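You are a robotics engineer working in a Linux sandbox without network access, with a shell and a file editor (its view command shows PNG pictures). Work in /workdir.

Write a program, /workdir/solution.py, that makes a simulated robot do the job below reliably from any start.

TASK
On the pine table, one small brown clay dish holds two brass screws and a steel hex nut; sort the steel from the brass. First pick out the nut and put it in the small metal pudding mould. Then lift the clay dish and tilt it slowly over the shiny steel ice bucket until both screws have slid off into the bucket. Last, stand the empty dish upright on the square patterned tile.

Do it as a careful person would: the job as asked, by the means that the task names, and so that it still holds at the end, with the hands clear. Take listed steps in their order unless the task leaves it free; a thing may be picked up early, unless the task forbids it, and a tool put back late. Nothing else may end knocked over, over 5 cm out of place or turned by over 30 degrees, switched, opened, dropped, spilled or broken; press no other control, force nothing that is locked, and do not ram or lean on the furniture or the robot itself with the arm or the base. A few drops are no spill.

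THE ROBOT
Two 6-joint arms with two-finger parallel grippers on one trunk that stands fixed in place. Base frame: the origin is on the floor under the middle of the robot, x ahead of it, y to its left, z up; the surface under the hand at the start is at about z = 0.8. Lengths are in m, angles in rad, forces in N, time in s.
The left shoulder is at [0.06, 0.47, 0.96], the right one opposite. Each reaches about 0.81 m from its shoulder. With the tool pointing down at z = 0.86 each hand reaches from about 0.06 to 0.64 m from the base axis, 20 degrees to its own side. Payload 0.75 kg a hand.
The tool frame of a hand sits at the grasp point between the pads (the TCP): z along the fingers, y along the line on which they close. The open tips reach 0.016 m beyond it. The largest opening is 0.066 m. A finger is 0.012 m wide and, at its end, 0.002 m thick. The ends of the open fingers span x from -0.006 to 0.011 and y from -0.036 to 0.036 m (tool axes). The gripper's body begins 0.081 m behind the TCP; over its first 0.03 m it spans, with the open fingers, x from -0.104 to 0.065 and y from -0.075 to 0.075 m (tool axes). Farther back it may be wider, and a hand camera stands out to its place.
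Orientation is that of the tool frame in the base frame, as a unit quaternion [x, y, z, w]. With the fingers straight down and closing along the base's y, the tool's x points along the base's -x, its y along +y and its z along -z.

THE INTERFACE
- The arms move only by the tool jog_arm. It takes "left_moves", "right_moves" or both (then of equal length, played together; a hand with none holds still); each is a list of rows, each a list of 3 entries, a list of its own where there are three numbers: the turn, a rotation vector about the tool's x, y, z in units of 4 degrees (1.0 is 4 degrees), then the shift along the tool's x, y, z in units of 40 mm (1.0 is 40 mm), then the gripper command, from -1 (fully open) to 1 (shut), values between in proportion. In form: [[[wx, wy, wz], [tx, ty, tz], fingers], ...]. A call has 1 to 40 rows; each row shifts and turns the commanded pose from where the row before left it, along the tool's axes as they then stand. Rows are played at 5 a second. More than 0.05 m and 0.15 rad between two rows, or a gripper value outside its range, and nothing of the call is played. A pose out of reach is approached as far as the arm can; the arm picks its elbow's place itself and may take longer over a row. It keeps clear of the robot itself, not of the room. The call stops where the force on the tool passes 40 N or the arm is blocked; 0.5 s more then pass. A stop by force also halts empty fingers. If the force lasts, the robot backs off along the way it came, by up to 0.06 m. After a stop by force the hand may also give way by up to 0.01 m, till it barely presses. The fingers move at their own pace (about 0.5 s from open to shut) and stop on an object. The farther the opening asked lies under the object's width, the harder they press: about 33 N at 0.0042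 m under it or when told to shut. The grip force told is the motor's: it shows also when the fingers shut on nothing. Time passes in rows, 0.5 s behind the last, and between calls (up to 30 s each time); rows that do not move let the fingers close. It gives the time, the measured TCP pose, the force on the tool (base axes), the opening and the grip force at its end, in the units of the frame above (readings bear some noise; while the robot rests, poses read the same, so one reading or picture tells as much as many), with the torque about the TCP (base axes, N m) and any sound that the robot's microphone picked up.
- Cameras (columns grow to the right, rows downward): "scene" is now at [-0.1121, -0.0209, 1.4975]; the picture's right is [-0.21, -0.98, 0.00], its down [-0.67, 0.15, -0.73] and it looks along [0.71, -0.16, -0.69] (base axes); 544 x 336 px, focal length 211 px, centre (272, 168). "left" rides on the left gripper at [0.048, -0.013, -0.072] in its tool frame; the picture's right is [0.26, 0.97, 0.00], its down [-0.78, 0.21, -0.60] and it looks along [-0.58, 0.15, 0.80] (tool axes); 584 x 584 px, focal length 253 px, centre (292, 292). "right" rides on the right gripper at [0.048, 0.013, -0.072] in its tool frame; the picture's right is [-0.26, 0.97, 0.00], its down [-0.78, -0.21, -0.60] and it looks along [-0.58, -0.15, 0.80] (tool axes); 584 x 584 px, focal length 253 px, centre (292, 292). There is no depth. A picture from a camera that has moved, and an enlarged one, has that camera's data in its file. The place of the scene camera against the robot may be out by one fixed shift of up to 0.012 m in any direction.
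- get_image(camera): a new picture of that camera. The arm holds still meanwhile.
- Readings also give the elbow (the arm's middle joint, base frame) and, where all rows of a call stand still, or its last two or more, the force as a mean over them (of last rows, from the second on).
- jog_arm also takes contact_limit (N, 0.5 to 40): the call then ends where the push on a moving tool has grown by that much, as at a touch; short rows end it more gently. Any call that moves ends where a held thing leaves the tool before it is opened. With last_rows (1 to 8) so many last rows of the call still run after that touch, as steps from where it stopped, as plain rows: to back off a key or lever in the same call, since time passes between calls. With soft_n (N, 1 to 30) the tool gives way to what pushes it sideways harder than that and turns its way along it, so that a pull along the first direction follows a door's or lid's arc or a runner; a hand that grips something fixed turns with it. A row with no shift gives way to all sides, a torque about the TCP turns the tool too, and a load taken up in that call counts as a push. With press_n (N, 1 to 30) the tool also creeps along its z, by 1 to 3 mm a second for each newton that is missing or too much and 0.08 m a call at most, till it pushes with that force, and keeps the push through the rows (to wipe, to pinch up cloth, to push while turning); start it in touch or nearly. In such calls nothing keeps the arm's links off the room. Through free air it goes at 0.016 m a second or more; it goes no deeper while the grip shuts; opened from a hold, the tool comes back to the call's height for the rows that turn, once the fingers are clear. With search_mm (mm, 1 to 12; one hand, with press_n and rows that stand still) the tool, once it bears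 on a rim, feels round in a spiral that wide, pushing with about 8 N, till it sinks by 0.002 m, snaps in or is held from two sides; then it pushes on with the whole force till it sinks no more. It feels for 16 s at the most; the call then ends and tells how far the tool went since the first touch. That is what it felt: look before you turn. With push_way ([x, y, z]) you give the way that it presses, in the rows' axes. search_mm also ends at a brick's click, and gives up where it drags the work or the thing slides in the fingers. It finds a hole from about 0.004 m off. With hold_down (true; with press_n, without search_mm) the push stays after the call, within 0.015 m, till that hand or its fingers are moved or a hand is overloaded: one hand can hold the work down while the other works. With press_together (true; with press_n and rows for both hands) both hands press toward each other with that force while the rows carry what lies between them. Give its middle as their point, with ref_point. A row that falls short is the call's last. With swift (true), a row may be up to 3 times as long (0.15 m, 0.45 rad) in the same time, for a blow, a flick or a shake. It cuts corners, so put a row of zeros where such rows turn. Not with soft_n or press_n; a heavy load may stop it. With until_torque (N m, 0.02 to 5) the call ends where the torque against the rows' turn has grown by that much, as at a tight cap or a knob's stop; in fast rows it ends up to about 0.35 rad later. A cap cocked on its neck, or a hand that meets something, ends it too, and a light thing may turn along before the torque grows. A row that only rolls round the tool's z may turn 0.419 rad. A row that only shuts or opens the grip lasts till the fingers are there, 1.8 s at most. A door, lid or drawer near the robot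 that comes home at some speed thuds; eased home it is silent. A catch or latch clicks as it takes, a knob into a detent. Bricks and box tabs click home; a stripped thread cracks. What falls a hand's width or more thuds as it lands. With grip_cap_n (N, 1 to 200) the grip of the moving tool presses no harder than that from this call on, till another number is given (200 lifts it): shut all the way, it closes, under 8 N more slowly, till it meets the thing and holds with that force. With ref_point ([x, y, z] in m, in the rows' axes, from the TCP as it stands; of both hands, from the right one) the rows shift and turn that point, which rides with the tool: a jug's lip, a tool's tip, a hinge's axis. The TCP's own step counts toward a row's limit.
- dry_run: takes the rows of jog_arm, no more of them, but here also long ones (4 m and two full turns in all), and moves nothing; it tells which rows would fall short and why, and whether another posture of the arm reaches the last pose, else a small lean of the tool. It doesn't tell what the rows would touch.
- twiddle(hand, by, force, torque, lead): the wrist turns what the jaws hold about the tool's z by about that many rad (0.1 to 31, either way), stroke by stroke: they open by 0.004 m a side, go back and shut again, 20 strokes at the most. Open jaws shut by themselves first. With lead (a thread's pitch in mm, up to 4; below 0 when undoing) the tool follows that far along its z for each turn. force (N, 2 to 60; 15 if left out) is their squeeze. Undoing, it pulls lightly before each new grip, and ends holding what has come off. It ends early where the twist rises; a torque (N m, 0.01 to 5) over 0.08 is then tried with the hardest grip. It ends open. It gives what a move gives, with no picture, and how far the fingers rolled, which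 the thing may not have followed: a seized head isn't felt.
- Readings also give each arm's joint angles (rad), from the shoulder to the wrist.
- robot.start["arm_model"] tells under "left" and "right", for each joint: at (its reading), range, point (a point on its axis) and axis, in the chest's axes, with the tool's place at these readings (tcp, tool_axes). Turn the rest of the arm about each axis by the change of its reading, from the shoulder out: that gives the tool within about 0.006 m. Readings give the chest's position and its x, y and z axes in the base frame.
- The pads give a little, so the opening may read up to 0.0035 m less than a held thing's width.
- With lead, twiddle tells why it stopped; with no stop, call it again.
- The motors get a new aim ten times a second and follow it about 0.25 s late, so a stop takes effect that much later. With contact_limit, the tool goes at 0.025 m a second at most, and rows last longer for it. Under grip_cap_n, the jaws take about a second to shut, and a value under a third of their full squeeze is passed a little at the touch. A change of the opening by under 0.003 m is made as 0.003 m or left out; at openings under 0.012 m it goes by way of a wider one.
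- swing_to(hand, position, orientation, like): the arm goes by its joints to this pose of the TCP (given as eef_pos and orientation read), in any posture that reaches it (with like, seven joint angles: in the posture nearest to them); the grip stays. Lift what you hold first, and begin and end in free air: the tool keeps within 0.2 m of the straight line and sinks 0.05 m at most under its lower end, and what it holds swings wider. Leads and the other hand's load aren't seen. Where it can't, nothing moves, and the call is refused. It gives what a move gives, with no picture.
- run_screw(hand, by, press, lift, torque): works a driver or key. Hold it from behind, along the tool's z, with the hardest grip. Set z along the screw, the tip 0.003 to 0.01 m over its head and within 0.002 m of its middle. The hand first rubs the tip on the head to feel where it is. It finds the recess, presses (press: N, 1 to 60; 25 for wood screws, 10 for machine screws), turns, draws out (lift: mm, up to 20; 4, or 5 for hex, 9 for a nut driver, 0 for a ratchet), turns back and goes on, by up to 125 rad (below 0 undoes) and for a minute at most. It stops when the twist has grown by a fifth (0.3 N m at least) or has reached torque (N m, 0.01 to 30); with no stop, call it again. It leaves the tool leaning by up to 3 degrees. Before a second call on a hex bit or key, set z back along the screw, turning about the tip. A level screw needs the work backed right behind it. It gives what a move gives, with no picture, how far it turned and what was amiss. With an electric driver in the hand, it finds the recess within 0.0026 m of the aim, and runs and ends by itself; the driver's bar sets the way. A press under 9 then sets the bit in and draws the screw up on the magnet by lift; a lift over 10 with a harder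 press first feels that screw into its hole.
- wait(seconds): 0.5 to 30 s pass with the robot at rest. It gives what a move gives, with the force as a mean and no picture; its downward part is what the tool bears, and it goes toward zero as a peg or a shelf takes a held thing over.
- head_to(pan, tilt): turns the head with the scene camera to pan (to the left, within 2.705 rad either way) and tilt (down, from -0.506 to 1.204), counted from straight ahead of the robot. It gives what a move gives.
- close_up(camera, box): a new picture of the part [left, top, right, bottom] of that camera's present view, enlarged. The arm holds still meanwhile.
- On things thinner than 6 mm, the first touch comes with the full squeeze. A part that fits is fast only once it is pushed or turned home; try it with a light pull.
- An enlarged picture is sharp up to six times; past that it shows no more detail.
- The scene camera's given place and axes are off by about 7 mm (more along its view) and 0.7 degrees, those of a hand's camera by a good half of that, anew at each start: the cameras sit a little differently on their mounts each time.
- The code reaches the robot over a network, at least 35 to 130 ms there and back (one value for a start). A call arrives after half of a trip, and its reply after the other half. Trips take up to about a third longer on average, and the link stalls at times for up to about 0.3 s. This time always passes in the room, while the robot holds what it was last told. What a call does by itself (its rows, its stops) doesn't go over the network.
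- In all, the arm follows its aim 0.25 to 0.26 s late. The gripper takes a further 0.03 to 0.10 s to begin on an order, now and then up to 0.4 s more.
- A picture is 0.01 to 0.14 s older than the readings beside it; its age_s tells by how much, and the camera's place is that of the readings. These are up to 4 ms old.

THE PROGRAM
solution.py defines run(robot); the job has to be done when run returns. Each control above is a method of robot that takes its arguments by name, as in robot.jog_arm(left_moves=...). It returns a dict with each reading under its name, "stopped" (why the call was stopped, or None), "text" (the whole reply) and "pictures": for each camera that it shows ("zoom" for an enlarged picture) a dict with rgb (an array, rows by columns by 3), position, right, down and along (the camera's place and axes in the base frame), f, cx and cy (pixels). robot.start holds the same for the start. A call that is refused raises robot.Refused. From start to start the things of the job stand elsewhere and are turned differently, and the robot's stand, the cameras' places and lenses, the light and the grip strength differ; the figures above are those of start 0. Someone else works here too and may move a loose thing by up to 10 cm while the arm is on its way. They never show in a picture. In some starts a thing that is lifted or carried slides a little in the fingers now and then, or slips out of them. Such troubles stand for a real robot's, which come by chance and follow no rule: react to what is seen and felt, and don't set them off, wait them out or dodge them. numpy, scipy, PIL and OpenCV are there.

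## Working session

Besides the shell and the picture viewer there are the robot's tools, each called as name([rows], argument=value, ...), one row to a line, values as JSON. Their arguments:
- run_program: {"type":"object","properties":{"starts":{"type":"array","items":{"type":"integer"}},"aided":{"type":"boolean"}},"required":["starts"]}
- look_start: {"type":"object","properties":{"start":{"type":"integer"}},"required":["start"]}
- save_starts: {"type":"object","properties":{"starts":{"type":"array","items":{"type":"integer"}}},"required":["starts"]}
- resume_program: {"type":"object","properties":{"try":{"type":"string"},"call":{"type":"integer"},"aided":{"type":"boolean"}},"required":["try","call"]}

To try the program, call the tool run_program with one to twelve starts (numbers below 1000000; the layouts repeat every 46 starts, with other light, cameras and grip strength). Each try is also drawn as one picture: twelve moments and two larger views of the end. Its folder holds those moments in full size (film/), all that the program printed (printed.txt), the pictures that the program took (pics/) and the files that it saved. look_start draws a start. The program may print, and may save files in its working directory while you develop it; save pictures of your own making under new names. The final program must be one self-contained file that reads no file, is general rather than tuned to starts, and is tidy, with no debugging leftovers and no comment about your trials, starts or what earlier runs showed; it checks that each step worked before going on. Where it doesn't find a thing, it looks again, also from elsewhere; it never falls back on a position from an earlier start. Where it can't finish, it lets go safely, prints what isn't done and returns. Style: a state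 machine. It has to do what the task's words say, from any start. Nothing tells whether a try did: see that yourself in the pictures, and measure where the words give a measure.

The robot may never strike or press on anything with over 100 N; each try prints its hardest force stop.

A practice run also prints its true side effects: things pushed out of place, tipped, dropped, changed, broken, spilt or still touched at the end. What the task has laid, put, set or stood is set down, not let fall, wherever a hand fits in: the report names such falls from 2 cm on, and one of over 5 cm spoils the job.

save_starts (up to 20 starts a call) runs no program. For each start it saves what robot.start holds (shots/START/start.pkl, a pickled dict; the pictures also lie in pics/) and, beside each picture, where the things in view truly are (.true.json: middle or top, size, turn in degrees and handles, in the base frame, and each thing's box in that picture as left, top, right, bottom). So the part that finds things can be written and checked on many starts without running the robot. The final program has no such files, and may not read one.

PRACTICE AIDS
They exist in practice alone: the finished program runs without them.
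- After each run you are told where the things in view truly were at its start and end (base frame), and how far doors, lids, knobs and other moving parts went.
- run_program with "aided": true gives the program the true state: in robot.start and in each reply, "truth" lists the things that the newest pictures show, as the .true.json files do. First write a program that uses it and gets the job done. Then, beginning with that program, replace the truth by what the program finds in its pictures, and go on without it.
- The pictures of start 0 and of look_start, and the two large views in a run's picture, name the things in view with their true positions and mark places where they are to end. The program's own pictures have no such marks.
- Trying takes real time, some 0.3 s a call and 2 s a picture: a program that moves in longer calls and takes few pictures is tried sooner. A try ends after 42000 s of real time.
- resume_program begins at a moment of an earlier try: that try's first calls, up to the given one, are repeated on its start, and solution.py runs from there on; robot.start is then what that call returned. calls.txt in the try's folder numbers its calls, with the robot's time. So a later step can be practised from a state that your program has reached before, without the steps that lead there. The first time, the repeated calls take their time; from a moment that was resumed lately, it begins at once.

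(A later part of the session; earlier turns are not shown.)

```bash
cd /workdir; cat src/10_head.py src/20_kin.py src/30_arm.py
```

```text
"""Sort the steel from the brass.

The nut goes from the clay dish into the pudding mould, the screws are poured into the ice bucket,
and the dish is stood on the tile.  The scene camera finds the things, a planner picks arm and
posture, the hand cameras steer the last centimetres, and a state machine checks every step.
"""
import itertools
from dataclasses import dataclass, field

import cv2
import numpy as np
from scipy.ndimage import gaussian_filter1d
from scipy.spatial.transform import Rotation

TABLE_Z = 0.8
UP = np.array([0.0, 0.0, 1.0])
SIDES = ("left", "right")


# ---------------------------------------------------------------- geometry and kinematics

SHOULDER = {"left": np.array([0.06, 0.47, 0.96]), "right": np.array([0.06, -0.47, 0.96])}
UPPER_ARM, UPPER_BEND, FOREARM = np.hypot(0.3, 0.0595), np.arctan2(0.0595, 0.3), 0.3
WRIST_TO_TCP = np.array([0.0, 0.0, 0.1998])
TCP_TO_TIP = np.array([0.003, 0.0, 0.016])  # a hand's "tip" is the point midway between its finger ends
WRIST_TO_TIP = WRIST_TO_TCP + TCP_TO_TIP
FULL_GAP = 0.066


def turn(vector):
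    """Rotation matrices for rotation vectors (any leading shape)."""
    vector = np.asarray(vector, float)
    return Rotation.from_rotvec(vector.reshape(-1, 3)).as_matrix().reshape(vector.shape[:-1] + (3, 3))


def turn_of(matrix):
    return Rotation.from_matrix(matrix).as_rotvec()


def about(axis, angle):
    """Rotation matrices about coordinate axis 0, 1 or 2."""
    angle = np.asarray(angle, float)
    matrix = np.zeros(angle.shape + (3, 3))
    i, j = (axis + 1) % 3, (axis + 2) % 3
    matrix[..., axis, axis] = 1
    matrix[..., i, i] = matrix[..., j, j] = np.cos(angle)
    matrix[..., j, i] = np.sin(angle)
    matrix[..., i, j] = -matrix[..., j, i]
    return matrix


def apply(matrix, vector):
    return (matrix @ np.asarray(vector, float)[..., None])[..., 0]


def inverse(matrix):
    return np.swapaxes(matrix, -1, -2)


def length(vector):
    return np.linalg.norm(vector, axis=-1)


def heading(angle):
    angle = np.asarray(angle, float)
    return np.stack([np.cos(angle), np.sin(angle), np.zeros_like(angle)], -1)


def bearing(vector):
    return np.arctan2(vector[..., 1], vector[..., 0])


def at_height(point, z):
    return np.array([point[0], point[1], z])


def ring(radius, z, count=48):
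    return radius * heading(np.arange(count) * 2 * np.pi / count) + z * UP


def combinations(*axes):
    """All combinations of the given values, one flat array per axis."""
    return [grid.ravel() for grid in np.meshgrid(*axes, indexing="ij")]


def degrees(first, last, step):
    return np.radians(np.arange(first, last + step / 2, step))


def elbow_of(side, q):
    return SHOULDER[side] + apply(about(2, q[..., 0]) @ about(1, q[..., 1]), [0.0595, 0.0, 0.3])


def forward(side, q):
    """Tip position and tool axes for the joint angles q."""
    forearm = about(2, q[..., 0]) @ about(1, q[..., 1] + q[..., 2])
    axes = forearm @ about(2, q[..., 3]) @ about(1, q[..., 4]) @ about(2, q[..., 5])
    return elbow_of(side, q) + FOREARM * forearm[..., 2] + apply(axes, WRIST_TO_TIP), axes


def joints_for(side, tip, axes):
    """Joint angles (elbow up, wrist unflipped) and the distance from the shoulder to the wrist."""
    wrist = tip - apply(axes, WRIST_TO_TIP) - SHOULDER[side]
    stretch = length(wrist)
    cosine = np.clip((stretch ** 2 - UPPER_ARM ** 2 - FOREARM ** 2) / (2 * UPPER_ARM * FOREARM), -1, 1)
    bend = np.arccos(cosine)
    lean = np.arctan2(length(wrist[..., :2]), wrist[..., 2])
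    lean = lean - np.arctan2(FOREARM * np.sin(bend), UPPER_ARM + FOREARM * cosine)
    waist = bearing(wrist)
    rest = inverse(about(2, waist) @ about(1, lean + bend)) @ axes
    q = [waist, lean - UPPER_BEND, bend + UPPER_BEND, np.arctan2(rest[..., 1, 2], rest[..., 0, 2]),
         np.arccos(np.clip(rest[..., 2, 2], -1, 1)), np.arctan2(rest[..., 2, 1], -rest[..., 2, 0])]
    return np.stack(q, -1), stretch


def blend(start, end, step=0.02, swing=0.08):
    """Poses on the straight way from one pose to another, the first left out."""
    rotation = turn_of(end[1] @ start[1].T)
    count = int(max(1, np.ceil(length(end[0] - start[0]) / step), np.ceil(length(rotation) / swing)))
    return [(start[0] + (end[0] - start[0]) * t, turn(rotation * t) @ start[1])
            for t in np.arange(1, count + 1) / count]


# ---------------------------------------------------------------- moving an arm

class Arm:
    """One arm.  Its joints lag behind their aim by friction, so every aim is led by a learned amount."""

    def __init__(self, link, side):
        self.link, self.side = link, side
        self.grip = -1.0
        self.aim = self.pose
        self.way = np.zeros(6)
        self.learned = {1: np.zeros(6), -1: np.zeros(6)}

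    @property
    def q(self):
        mirror = -1 if self.side == "left" else 1
        angles = np.array(self.link.reading[self.side + "_joint angles"])
        return angles[[0, 1, 3, 4, 5, 6]] * [mirror, 1, 1, mirror, 1, mirror]

    @property
    def pose(self):
        axes = Rotation.from_quat(self.link.reading[self.side + "_orientation"]).as_matrix()
        return np.array(self.link.reading[self.side + "_eef_pos"]) + axes @ TCP_TO_TIP, axes

    @property
    def gap(self):
        return self.link.reading[self.side + "_finger_gap"]

    def lead(self, q):
        rising = np.array([0.002, 0.006, 0.004, 0.003, 0.004, 0.002]) + self.learned[1]
        falling = -np.array([0.003, 0.017 + 0.026 * max(q[1], 0), 0.008, 0.003, 0.004, 0.002]) + self.learned[-1]
        return np.where(self.way > 0, rising, np.where(self.way < 0, falling, 0.0))

    def row_to(self, pose):
        """The rows of jog_arm that take the aim to this pose."""
        rows = []
        for tip, axes in blend(self.aim, pose, 0.045, 0.14):
            shift = self.aim[1].T @ (tip - self.aim[0] - (axes - self.aim[1]) @ TCP_TO_TIP)
            rows.append([(turn_of(self.aim[1].T @ axes) / np.radians(4)).tolist(), (shift / 0.04).tolist(), self.grip])
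            self.aim = tip, axes
        return rows

    def play(self, rows, **options):
        """Plays the rows; False where the robot stopped them."""
        for first in range(0, len(rows), 40):
            reply = self.link.call("jog_arm", **{self.side + "_moves": rows[first:first + 40]}, **options)
            if reply["stopped"]:
                self.aim, self.way = self.pose, np.zeros(6)
                return False
        return True

    def drive(self, goals, learn=True):
        """Takes the joints through these angles, one row each."""
        expected, driven, rows = self.q, np.zeros(6, bool), []
        for goal in goals:
            step = goal - expected
            moving = (np.abs(step) > 0.002) | (step * self.way > 0.0003)
            self.way = np.where(moving, np.sign(step), self.way)
            expected = np.where(moving, goal, expected)
            held = joints_for(self.side, *self.aim)[0]
            driven |= moving
            rows += self.row_to(forward(self.side, np.where(driven, expected + self.lead(expected), held)))
        if not self.play(rows + [[[0.0] * 3, [0.0] * 3, self.grip]]):
            return False
        if learn:
            miss = np.clip(expected - self.q, -0.015, 0.015) * driven
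            for way in (1, -1):
                self.learned[way] += miss * np.where(self.way == way, 0.8, 0.3)
        return True

    def follow(self, poses, learn=True):
        return self.drive([joints_for(self.side, *pose)[0] for pose in poses], learn)

    def settle(self, pose, within):
        """Trims the tip's position, sparing the shoulder, whose friction is by far the greatest."""
        for _ in range(5):
            miss = pose[0] - self.pose[0]
            if length(miss) < within:
                return True
            q = self.q
            tip, axes = forward(self.side, q)
            tips, turned = forward(self.side, q + 1e-4 * np.eye(6))
            jacobian = np.vstack([(tips - tip).T, 0.03 * turn_of(turned @ axes.T).T]) / 1e-4
            wanted = np.r_[miss, 0.03 * turn_of(pose[1] @ axes.T)]
            if length(miss) < 0.006:
                jacobian[:, 1] = 0
            step = np.linalg.solve(jacobian.T @ jacobian + 1e-4 * np.eye(6), jacobian.T @ wanted)
            if not self.drive([q + step]):
                return False
        return length(pose[0] - self.pose[0]) < 2 * within

    def move(self, pose, step=0.02, swing=0.08, within=None):
        done = self.follow(blend(self.pose, pose, step, swing))
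        return done and (within is None or self.settle(pose, within))

    def set_gap(self, gap, rows=3):
        self.grip = float(np.clip(1 - 2 * gap / FULL_GAP, -1, 1))
        return self.play([[[0.0] * 3, [0.0] * 3, self.grip]] * rows)


class Link:
    """The robot's controls, with the newest readings kept at hand."""

    def __init__(self, robot):
        self.robot, self.reading = robot, robot.start

    def call(self, control, **arguments):
        reply = getattr(self.robot, control)(**arguments)
        if "left_eef_pos" in reply:
            self.reading = reply
        return reply
```

```bash
cd /workdir; cat mont.py; r=runs/010_start3/pics; python mont.py v/a.png 3 1.0 $r/011_zoom.png $r/014_zoom.png $r/018_zoom.png $r/012_left.png $r/015_left.png $r/019_left.png
```

```text
import cv2,numpy as np,sys
def mont(files,out,cols,scale=1.0):
    ims=[cv2.imread(f) for f in files]
    ims=[cv2.resize(i,None,fx=scale,fy=scale,interpolation=cv2.INTER_AREA if scale<1 else cv2.INTER_CUBIC) for i in ims]
    h=max(i.shape[0] for i in ims);w=max(i.shape[1] for i in ims)
    rows=(len(ims)+cols-1)//cols
    M=np.zeros((rows*h,cols*w,3),np.uint8)
    for k,i in enumerate(ims):
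        r,c=divmod(k,cols);M[r*h:r*h+i.shape[0],c*w:c*w+i.shape[1]]=i
        cv2.putText(M,'/'.join(files[k].split('/')[-3:]).replace('pics/',''),(c*w+3,r*h+14),0,0.45,(0,255,255),1)
    cv2.imwrite(out,M)
if __name__=='__main__':
    mont(sys.argv[4:],sys.argv[1],int(sys.argv[2]),float(sys.argv[3]))
```

View /workdir/v/a.png

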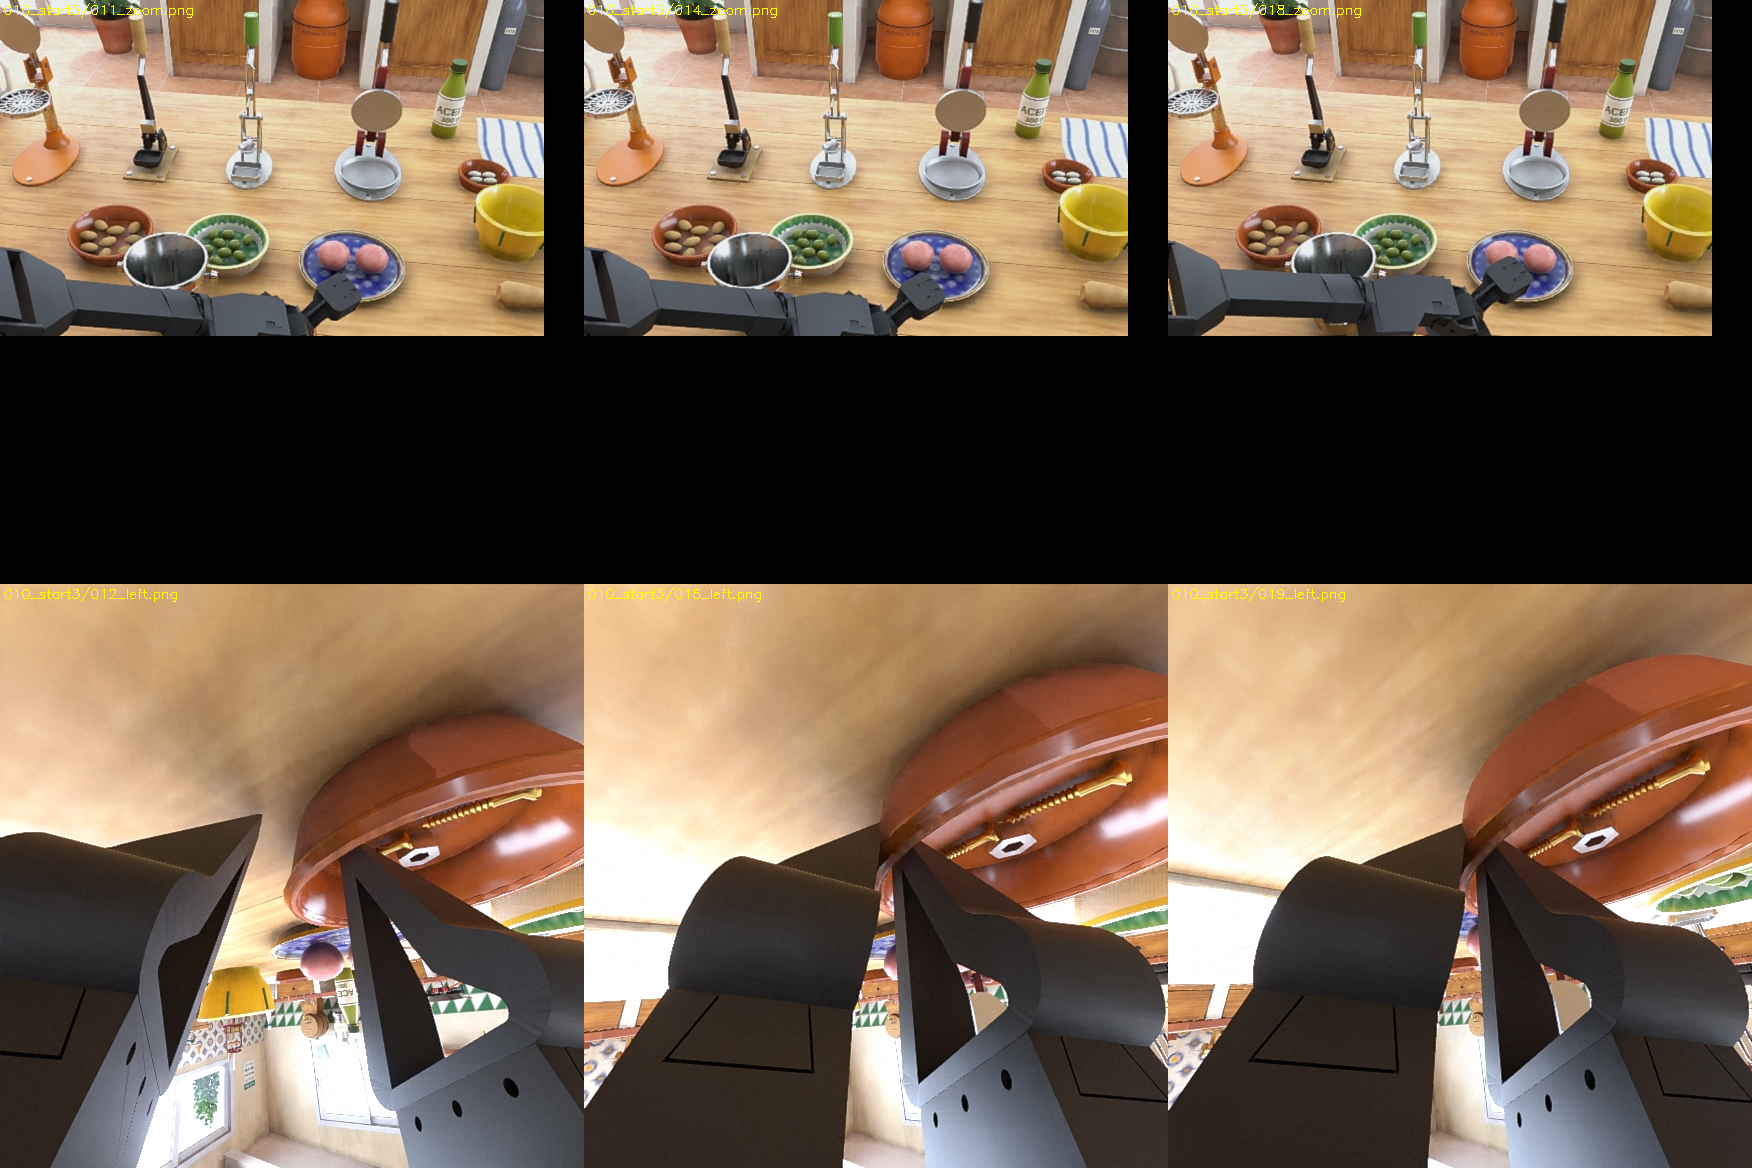

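```bash
cd /workdir; ls runs/010_start3 runs/010_start3/film; sed -n 10,26p runs/010_start3/calls.txt | cut -c1-220; r=runs/010_start11/pics; r4=runs/010_start4/pics; python mont.py v/a.png 3 0.9 $r/017_left.png $r/020_left.png $r4/020_left.png $r4/024_left.png $r4/033_left.png $r4/050_left.png
```

```text
runs/010_start3:
calls.txt
film
film.png
log.txt
pics
printed.txt
solution.py

runs/010_start3/film:
00_0s.png
01_6s.png
02_12s.png
03_17s.png
04_23s.png
05_30s.png
06_35s.png
07_40s.png
08_48s.png
09_54s.png
10_60s.png
11_62s.png
10 13.2 s get_image
11 14.9 s jog_arm
12 15.0 s close_up
13 15.1 s get_image
14 17.2 s jog_arm
15 17.3 s close_up
16 17.3 s get_image
17 20.1 s jog_arm
18 21.3 s jog_arm
19 23.4 s jog_arm
20 23.5 s close_up
21 23.5 s get_image
22 26.7 s jog_arm
23 26.8 s close_up
24 26.8 s get_image
25 30.0 s jog_arm
26 30.1 s close_up
```

View /workdir/v/a.png

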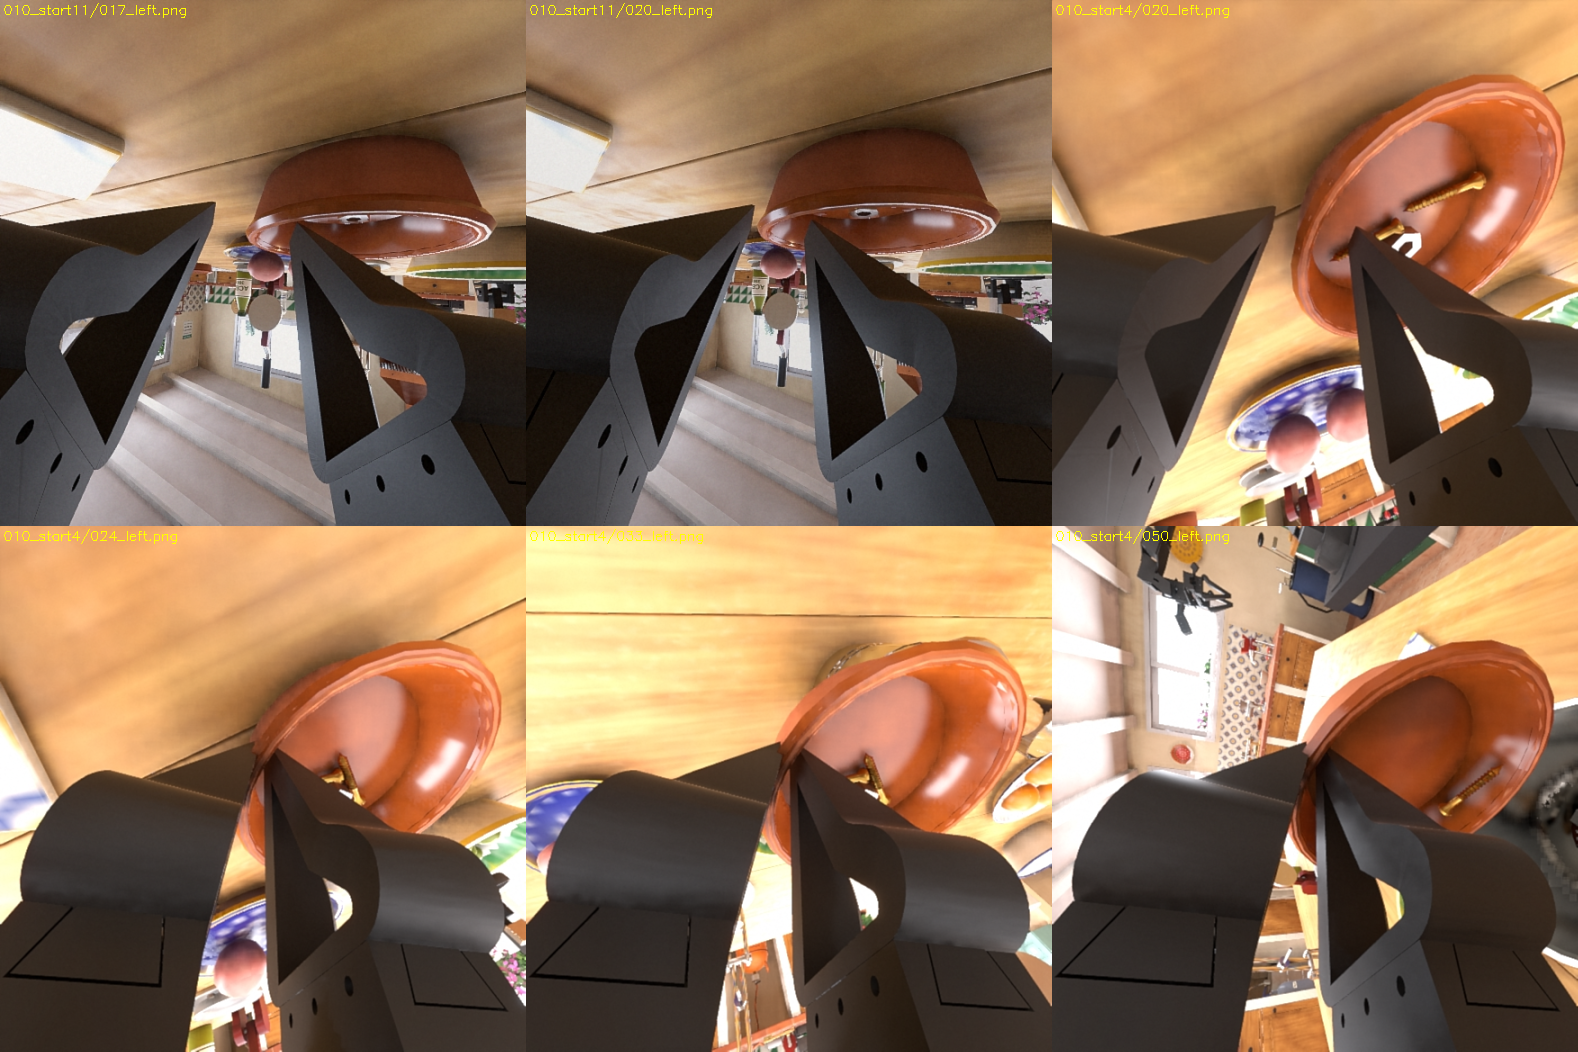

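```bash
cd /workdir; cat > dev/lay.py <<'E'
import json,glob,numpy as np
def layout(s):
    T=json.load(open(f'/workdir/shots/{s}/pics/000_scene.true.json'))
    return T
E
ls shots/0 shots/0/pics; head -c 700 shots/0/pics/000_scene.true.json; echo; cat tab2.py | head -30; cat dev/vis0.py
```

```text
shots/0:
pics
start.pkl

shots/0/pics:
000_left.json
000_left.png
000_left.true.json
000_right.json
000_right.png
000_right.true.json
000_scene.json
000_scene.png
000_scene.true.json
{"time_s": 0.0, "things": [{"name": "hex nut", "centre": [0.531, -0.122, 0.81], "size": [0.02, 0.017, 0.008], "yaw": 93.0, "tilt": 0, "foot_top_z": [0.806, 0.814]}, {"name": "flan mould", "centre": [0.381, -0.036, 0.824], "size": [0.076, 0.076, 0.049], "yaw": 66.0, "tilt": 0, "foot_top_z": [0.8, 0.849], "box": [237, 198, 258, 219]}, {"name": "small clay dish", "centre": [0.52, -0.122, 0.817], "size": [0.12, 0.12, 0.033], "yaw": 90.0, "tilt": 0, "foot_top_z": [0.8, 0.833], "box": [249, 169, 278, 193]}, {"name": "ice bucket", "centre": [0.56, 0.048, 0.859], "size": [0.152, 0.114, 0.118], "yaw": 90.0, "tilt": 0, "foot_top_z": [0.8, 0.918], "box": [202, 153, 240, 191]}, {"name": "brass screw", "
import json,pickle,sys,glob,numpy as np
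for s in sorted(int(x.split('/')[1]) for x in glob.glob('shots/*')):
    d=pickle.load(open(f'shots/{s}/start.pkl','rb'))
    T={}
    for c in ['scene','left','right']:
        for t in json.load(open(f'shots/{s}/pics/000_{c}.true.json'))['things']: T[t['name']]=t
    f=lambda n: '%s(%.3f,%.3f,%4d)'%(n.split()[-1],*T[n]['centre'][:2],T[n]['yaw']) if n in T else '-'
    print(s,'Ly %.2f Ry %.2f'%(d['left_eef_pos'][1],d['right_eef_pos'][1]),*[f(n) for n in ['small clay dish','flan mould','ice bucket','tile coaster']], T['small clay dish']['size'],T['ice bucket']['size'][2],T['small clay dish']['foot_top_z'][0], len(T))
from scipy.optimize import least_squares
from scipy.ndimage import gaussian_filter1d
def ring(r,z,n=48):
    a=np.arange(n)*2*np.pi/n
    return np.stack([r*np.cos(a),r*np.sin(a),np.full(n,z)],1)
class View:
    def __init__(s,pic,cast=(0,0)):
        s.rgb=pic['rgb'];s.eye=np.array(pic['position'],float)
        u,_,vt=np.linalg.svd(np.array([pic['right'],pic['down'],pic['along']]));s.axes=u@vt
        s.f=pic['f'];s.mid=np.array([pic['cx'],pic['cy']])-0.5
        l=np.log(cv2.GaussianBlur(s.rgb.astype(np.float32),(0,0),0.7)+6)
        s.red=l[...,0]-l[...,1]-np.float32(cast[0]);s.yellow=l[...,1]-l[...,2]-np.float32(cast[1]);s.warm=s.red+s.yellow
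        s.light=np.sqrt(cv2.GaussianBlur(s.rgb.astype(np.float32),(0,0),0.7).mean(-1)/255)
        s.seen=np.ones(s.red.shape,np.float32)
    def project(s,P):
        d=(np.asarray(P)-s.eye)@s.axes.T
        return s.mid+s.f*d[...,:2]/np.maximum(d[...,2:],1e-3)
    def sample(s,img,uv):
        uv=np.asarray(uv,np.float32)
        return cv2.remap(img,uv[...,0],uv[...,1],cv2.INTER_LINEAR)
def outline(view,P,step=5.0):
    uv=view.project(P);idx=cv2.convexHull(uv.astype(np.float32),returnPoints=False).ravel();nxt=np.roll(idx,-1)
    e=uv[nxt]-uv[idx];ln=np.hypot(*e.T)+1e-9;cum=np.r_[0,np.cumsum(ln)]
    t=np.linspace(0,cum[-1],int(np.clip(cum[-1]/step,24,240)),endpoint=False)
    k=np.searchsorted(cum,t,'right')-1;w=(t-cum[k])/ln[k]
    n=np.stack([e[k,1],-e[k,0]],1)/ln[k,None]
    return idx[k],nxt[k],w[:,None],n
def edges(view,img,uv,n,span,floor):
    t=np.arange(-span-3,span+3.01,0.5)
    pts=uv[:,None]+t[None,:,None]*n[:,None]
    g=-gaussian_filter1d(view.sample(img,pts),2.0,axis=1,order=1)*2
    ok=cv2.erode((view.sample(view.seen,pts)>0.99).astype(np.uint8),np.ones((1,11),np.uint8))>0
    g=np.where(ok,g,0)[:,6:-6];t=t[6:-6]
    k=np.argmax(g*np.exp(-0.5*(t/span)**2),1);k=np.clip(k,1,len(t)-2);i=np.arange(len(k))
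    a,b,c=g[i,k-1],g[i,k],g[i,k+1]
    good=(b>floor)&(a>0)&(c>0)&(a+c<2*b)
    off=t[k]+0.25*np.clip((a-c)/np.minimum(a-2*b+c,-1e-9),-2,2)
    return uv+off[:,None]*n,good,ok[:,ok.shape[1]//2]
def fit(view,model,x0,sig,spans,prior=None):
    x=np.array(x0,float);prior=x.copy() if prior is None else prior
    for span in spans:
        obs=[];vis=0
        for c,(P,img,floor,keep) in enumerate(model(x)):
            i,j,w,n=outline(view,P)
            uv=view.project(P[i]*(1-w)+P[j]*w)
            q,good,ok=edges(view,img,uv,n,span,floor)
            if keep is not None: m=keep(i,j,w[:,0],P);good&=m;ok=ok&m
            vis+=ok.sum()
            obs.append((i[good],j[good],w[good],n[good],q[good]))
        def res(x):
            return np.concatenate([((view.project(m[0][i]*(1-w)+m[0][j]*w)-q)*n).sum(1) for m,(i,j,w,n,q) in zip(model(x),obs)])
        scale=max(0.7,span/4)
        for it in range(4):
            r=res(x);J=np.stack([(res(x+1e-3*sig*e)-r)/1e-3 for e in np.eye(len(x))],1)
            wt=1/(1+(r/scale)**2)**2/4
            x=x-sig*np.linalg.solve(J.T@(J*wt[:,None])+np.eye(len(x)),J.T@(wt*r)+(x-prior)/sig)
    r=res(x)
    return x,dict(r=r,obs=obs,vis=vis,inl=int((np.abs(r)<1.5).sum()),cov=np.sqrt(np.diag(np.linalg.inv(J.T@(J*wt[:,None])+np.eye(len(x)))))*sig)
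def draw(view,model,x,info,scale=1):
    im=cv2.resize(view.rgb[...,::-1],None,fx=scale,fy=scale,interpolation=cv2.INTER_CUBIC)
    for m in model(x):
        uv=view.project(m[0]);h=cv2.convexHull(((uv+.5)*scale*16-8).astype(np.int32))
        cv2.polylines(im,[h],True,(0,255,0),1,cv2.LINE_AA,4)
    for o in info['obs']:
        for q in o[4]:cv2.circle(im,tuple(((q+.5)*scale-.5).round().astype(int)),1,(255,0,255),-1)
    return im
def tipmodel(gap,par):
    xa,xb,t0,ka,kb,ki,ko,y0=par;L=0.03
    out=[]
    for s in(-1,1):
        out.append(np.array([[x,s*(gap/2+y0+y),0.016] for x in(xa,xb) for y in(0,t0)]+[[x,s*(gap/2+y0+y),0.016-L] for x in(xa-ka*L,xb+kb*L) for y in(ki*L,t0+ko*L)]))
    return out
def tipkeep(i,j,w,P): return np.where(i<4,np.where(j<4,True,w<0.6),(j<4)&(w>0.4))
TIP=np.array([-0.001,0.009,0.0015,0.341,0.201,0.093,0.443,0.0])
CAM={'left':np.array([0.0476,-0.011,-0.0728]),'right':np.array([0.0472,0.0148,-0.072])}
def tipfit(rd,r,h):
    v=View(r['pictures'][h]);p=np.array(rd[h+'_eef_pos']);R=Ro.from_quat(rd[h+'_orientation']).as_matrix()
    v.eye=CAM[h];v.axes=v.axes@R;g=rd[h+'_finger_gap']
    model=lambda x:[(P+x,-v.light,0.02,tipkeep) for P in tipmodel(g,TIP)]
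    x,info=fit(v,model,[0,0.002,0],np.full(3,0.004),[24,16,8,4,3])
    return x,info
def fingers(gap):
    out=[]
    for s in(-1,1):
        out.append(np.array([[x,s*(gap/2+y),z] for z,xs,ys in[(0.017,(-0.002,0.010),(-0.0005,0.0025)),(-0.048,(-0.025,0.026),(0.005,0.030))] for x in xs for y in ys]))
        out.append(np.array([[x,s*(gap/2+y),z] for z,xs,ys in[(-0.036,(-0.02,0.021),(0.004,0.026)),(-0.05,(-0.028,0.030),(0.005,0.029)),(-0.066,(-0.028,0.030),(0.005,0.029))] for x in xs for y in ys]))
    return out
def handview(rd,r,h,off):
    v=View(list(r['pictures'].values())[0]);p=np.array(rd[h+'_eef_pos']);R=Ro.from_quat(rd[h+'_orientation']).as_matrix()
    v.eye=v.eye-R@off
    for P in fingers(rd[h+'_finger_gap']):
        cv2.fillConvexPoly(v.seen,cv2.convexHull(v.project(p+P@R.T).astype(np.int32)),0)
    return v
def dishmodel(v,par):
    body=np.vstack([ring(par[0],0),ring(par[1],par[2]),ring(par[3],0.033)]);floor=ring(par[4],0.006)
    def model(x):
        R=rv([x[3],x[4],0])
        return [(body@R.T+x[:3],v.red,0.02,None),(floor@R.T+x[:3],-v.yellow,0.04,None)]
    return model
```

```bash
cd /workdir; cat > dev/lay.py <<'E'
import json,numpy as np
NAMES={'dish':'small clay dish','mould':'flan mould','bucket':'ice bucket','tile':'tile coaster','nut':'hex nut'}
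def things(s):
    T={}
    for c in ['scene','left','right']:
        for t in json.load(open(f'/workdir/shots/{s}/pics/000_{c}.true.json'))['things']: T[t['name']+('' if t['name'] in NAMES.values() else str(t['centre']))]=t
    return T
def layout(s):
    T=things(s)
    return {k:np.array(T[n]['centre']) for k,n in NAMES.items() if n in T}
E
python - <<'E'
import sys;sys.path.insert(0,'dev')
from lay import *
L=np.array([.06,.47]);R=np.array([.06,-.47])
for s in range(46):
    l=layout(s)
    print(s,' '.join('%s(%.2f,%5.2f) %2.0f/%2.0f'%(k[0],*l[k][:2],100*np.linalg.norm(l[k][:2]-L),100*np.linalg.norm(l[k][:2]-R)) if k in l else k[0]+'-'*19 for k in ['dish','mould','bucket','tile']))
E
```

```text
0 d(0.52,-0.12) 75/58 m(0.38,-0.04) 60/54 b(0.56, 0.05) 65/72 t(0.54,-0.26) 87/52
1 d(0.58, 0.01) 69/70 m(0.37, 0.16) 44/70 b(0.60, 0.22) 60/88 t(0.52,-0.14) 76/57
2 d(0.52,-0.08) 71/61 m(0.38, 0.10) 49/65 b(0.56, 0.09) 63/75 t(0.49,-0.22) 82/50
3 d(0.46, 0.06) 57/66 m(0.35, 0.35) 32/87 b(0.50, 0.23) 50/83 t(0.42,-0.21) 76/44
4 d(0.52, 0.17) 55/79 m(0.35, 0.31) 33/84 b(0.56, 0.35) 51/96 t(0.43, 0.02) 58/61
5 d(0.52, 0.09) 60/72 m(0.34, 0.23) 37/75 b(0.57, 0.37) 52/98 t(0.46,-0.11) 70/53
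6 d(0.47,-0.09) 69/56 m(0.34, 0.11) 46/65 b(0.51, 0.08) 59/71 t(0.44,-0.21) 79/46
7 d(0.52,-0.04) 68/63 m(0.34, 0.24) 36/77 b(0.56, 0.13) 60/78 t(0.49,-0.31) 89/46
8 d(0.52, 0.02) 64/67 m(0.37, 0.18) 42/72 b(0.56, 0.19) 57/83 t(0.40,-0.17) 73/46
9 d(0.52, 0.02) 65/67 m(0.40, 0.15) 47/71 b(0.56, 0.20) 57/84 t(0.52,-0.17) 79/55
10 d(0.52, 0.10) 59/74 m(0.39, 0.24) 40/79 b(0.56, 0.32) 52/93 t(0.46,-0.02) 63/60
11 d(0.52, 0.09) 60/72 m(0.41, 0.22) 43/77 b(0.56, 0.26) 54/88 t(0.43,-0.06) 65/55
12 d(0.48, 0.01) 62/64 m(0.37, 0.21) 40/75 b(0.52, 0.18) 55/80 t(0.39,-0.18) 73/44
13 d(0.57,-0.02) 71/68 m(0.45, 0.00) 61/61 b(0.61, 0.15) 63/83 t(0.46,-0.20) 78/48
14 d(0.44,-0.09) 68/54 m(0.37, 0.04) 53/60 b(0.48, 0.08) 58/69 t(0.40,-0.30) 84/38
15 d(0.52,-0.08) 72/60 m(0.37, 0.12) 47/67 b(0.56, 0.09) 63/75 t(0.49,-0.26) 85/48
16 d(0.52,-0.06) 70/62 m(0.39, 0.24) 40/79 b(0.56, 0.11) 61/77 t(0.54,-0.23) 85/54
17 d(0.52,-0.02) 67/64 m(0.39, 0.15) 46/70 b(0.56, 0.15) 59/80 t(0.50,-0.29) 88/48
18 d(0.52, 0.04) 63/69 m(0.35, 0.13) 45/67 b(0.56, 0.21) 56/84 t(0.38,-0.10) 65/49
19 d(0.52, 0.01) 65/67 m(0.42, 0.24) 43/80 b(0.56, 0.18) 58/82 t(0.42,-0.16) 73/47
20 d(0.43,-0.04) 63/57 m(0.35, 0.10) 47/64 b(0.47, 0.13) 53/73 t(0.43,-0.20) 76/46
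21 d(0.52, 0.07) 61/71 m(0.39, 0.14) 46/69 b(0.56, 0.24) 55/87 t(0.49,-0.12) 73/56
22 d(0.57, 0.14) 61/79 m(0.43, 0.29) 41/85 b(0.61, 0.31) 57/95 t(0.54,-0.04) 70/64
23 d(0.52,-0.16) 78/56 m(0.37, 0.02) 54/58 b(0.56, 0.04) 66/72 t(0.52,-0.41) 100/46
24 d(0.45,-0.04) 64/58 m(0.34, 0.10) 47/63 b(0.49, 0.13) 55/74 t(0.38,-0.20) 74/42
25 d(0.52, 0.02) 64/67 m(0.42, 0.16) 48/72 b(0.56, 0.19) 57/83 t(0.42,-0.16) 72/48
26 d(0.57, 0.15) 60/80 m(0.39, 0.26) 39/80 b(0.61, 0.30) 58/95 t(0.58,-0.03) 72/68
27 d(0.57,-0.13) 78/62 m(0.49, 0.12) 55/73 b(0.61, 0.04) 70/75 t(0.43,-0.28) 84/42
28 d(0.52, 0.02) 64/67 m(0.34, 0.21) 38/74 b(0.56, 0.19) 57/83 t(0.54,-0.14) 77/58
29 d(0.52,-0.07) 71/61 m(0.36, 0.08) 50/63 b(0.56, 0.21) 56/84 t(0.39,-0.23) 78/41
30 d(0.57,-0.06) 74/65 m(0.39, 0.06) 52/63 b(0.61, 0.11) 66/80 t(0.55,-0.21) 84/55
31 d(0.52, 0.06) 62/70 m(0.39, 0.25) 40/79 b(0.56, 0.23) 56/86 t(0.45,-0.14) 72/50
32 d(0.57, 0.00) 69/70 m(0.46, 0.21) 47/79 b(0.62, 0.21) 61/88 t(0.57,-0.28) 91/55
33 d(0.45, 0.06) 57/66 m(0.36, 0.34) 33/86 b(0.49, 0.23) 49/82 t(0.47,-0.11) 71/55
34 d(0.57, 0.17) 59/82 m(0.40, 0.40) 34/93 b(0.61, 0.34) 57/98 t(0.48,-0.04) 66/60
35 d(0.52, 0.04) 63/69 m(0.38, 0.17) 44/72 b(0.56, 0.21) 56/84 t(0.51,-0.17) 78/54
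36 d(0.57,-0.03) 71/68 m(0.44, 0.24) 44/80 b(0.61, 0.14) 64/82 t(0.53,-0.25) 86/52
37 d(0.61, 0.06) 69/77 m(0.42, 0.34) 39/88 b(0.65, 0.27) 62/94 t(0.51,-0.08) 71/59
38 d(0.52, 0.10) 59/73 m(0.35, 0.20) 40/73 b(0.56, 0.27) 54/89 t(0.50,-0.06) 69/61
39 d(0.48, 0.01) 62/64 m(0.34, 0.03) 52/58 b(0.52, 0.18) 54/80 t(0.50,-0.21) 81/51
40 d(0.57, 0.07) 65/74 m(0.46, 0.30) 43/86 b(0.61, 0.24) 60/90 t(0.56,-0.12) 77/61
41 d(0.58, 0.01) 69/71 m(0.45, 0.31) 42/87 b(0.62, 0.18) 63/86 t(0.54,-0.25) 86/53
42 d(0.57, 0.12) 62/78 m(0.41, 0.26) 41/81 b(0.61, 0.29) 58/94 t(0.49,-0.09) 71/57
43 d(0.52,-0.01) 66/65 m(0.39, 0.12) 48/68 b(0.56, 0.15) 59/80 t(0.44,-0.15) 73/50
44 d(0.57, 0.09) 64/76 m(0.40, 0.15) 47/70 b(0.61, 0.26) 59/91 t(0.49,-0.11) 72/56
45 d(0.52,-0.03) 68/64 m(0.35, 0.23) 37/76 b(0.56, 0.14) 60/79 t(0.52,-0.18) 80/54
```

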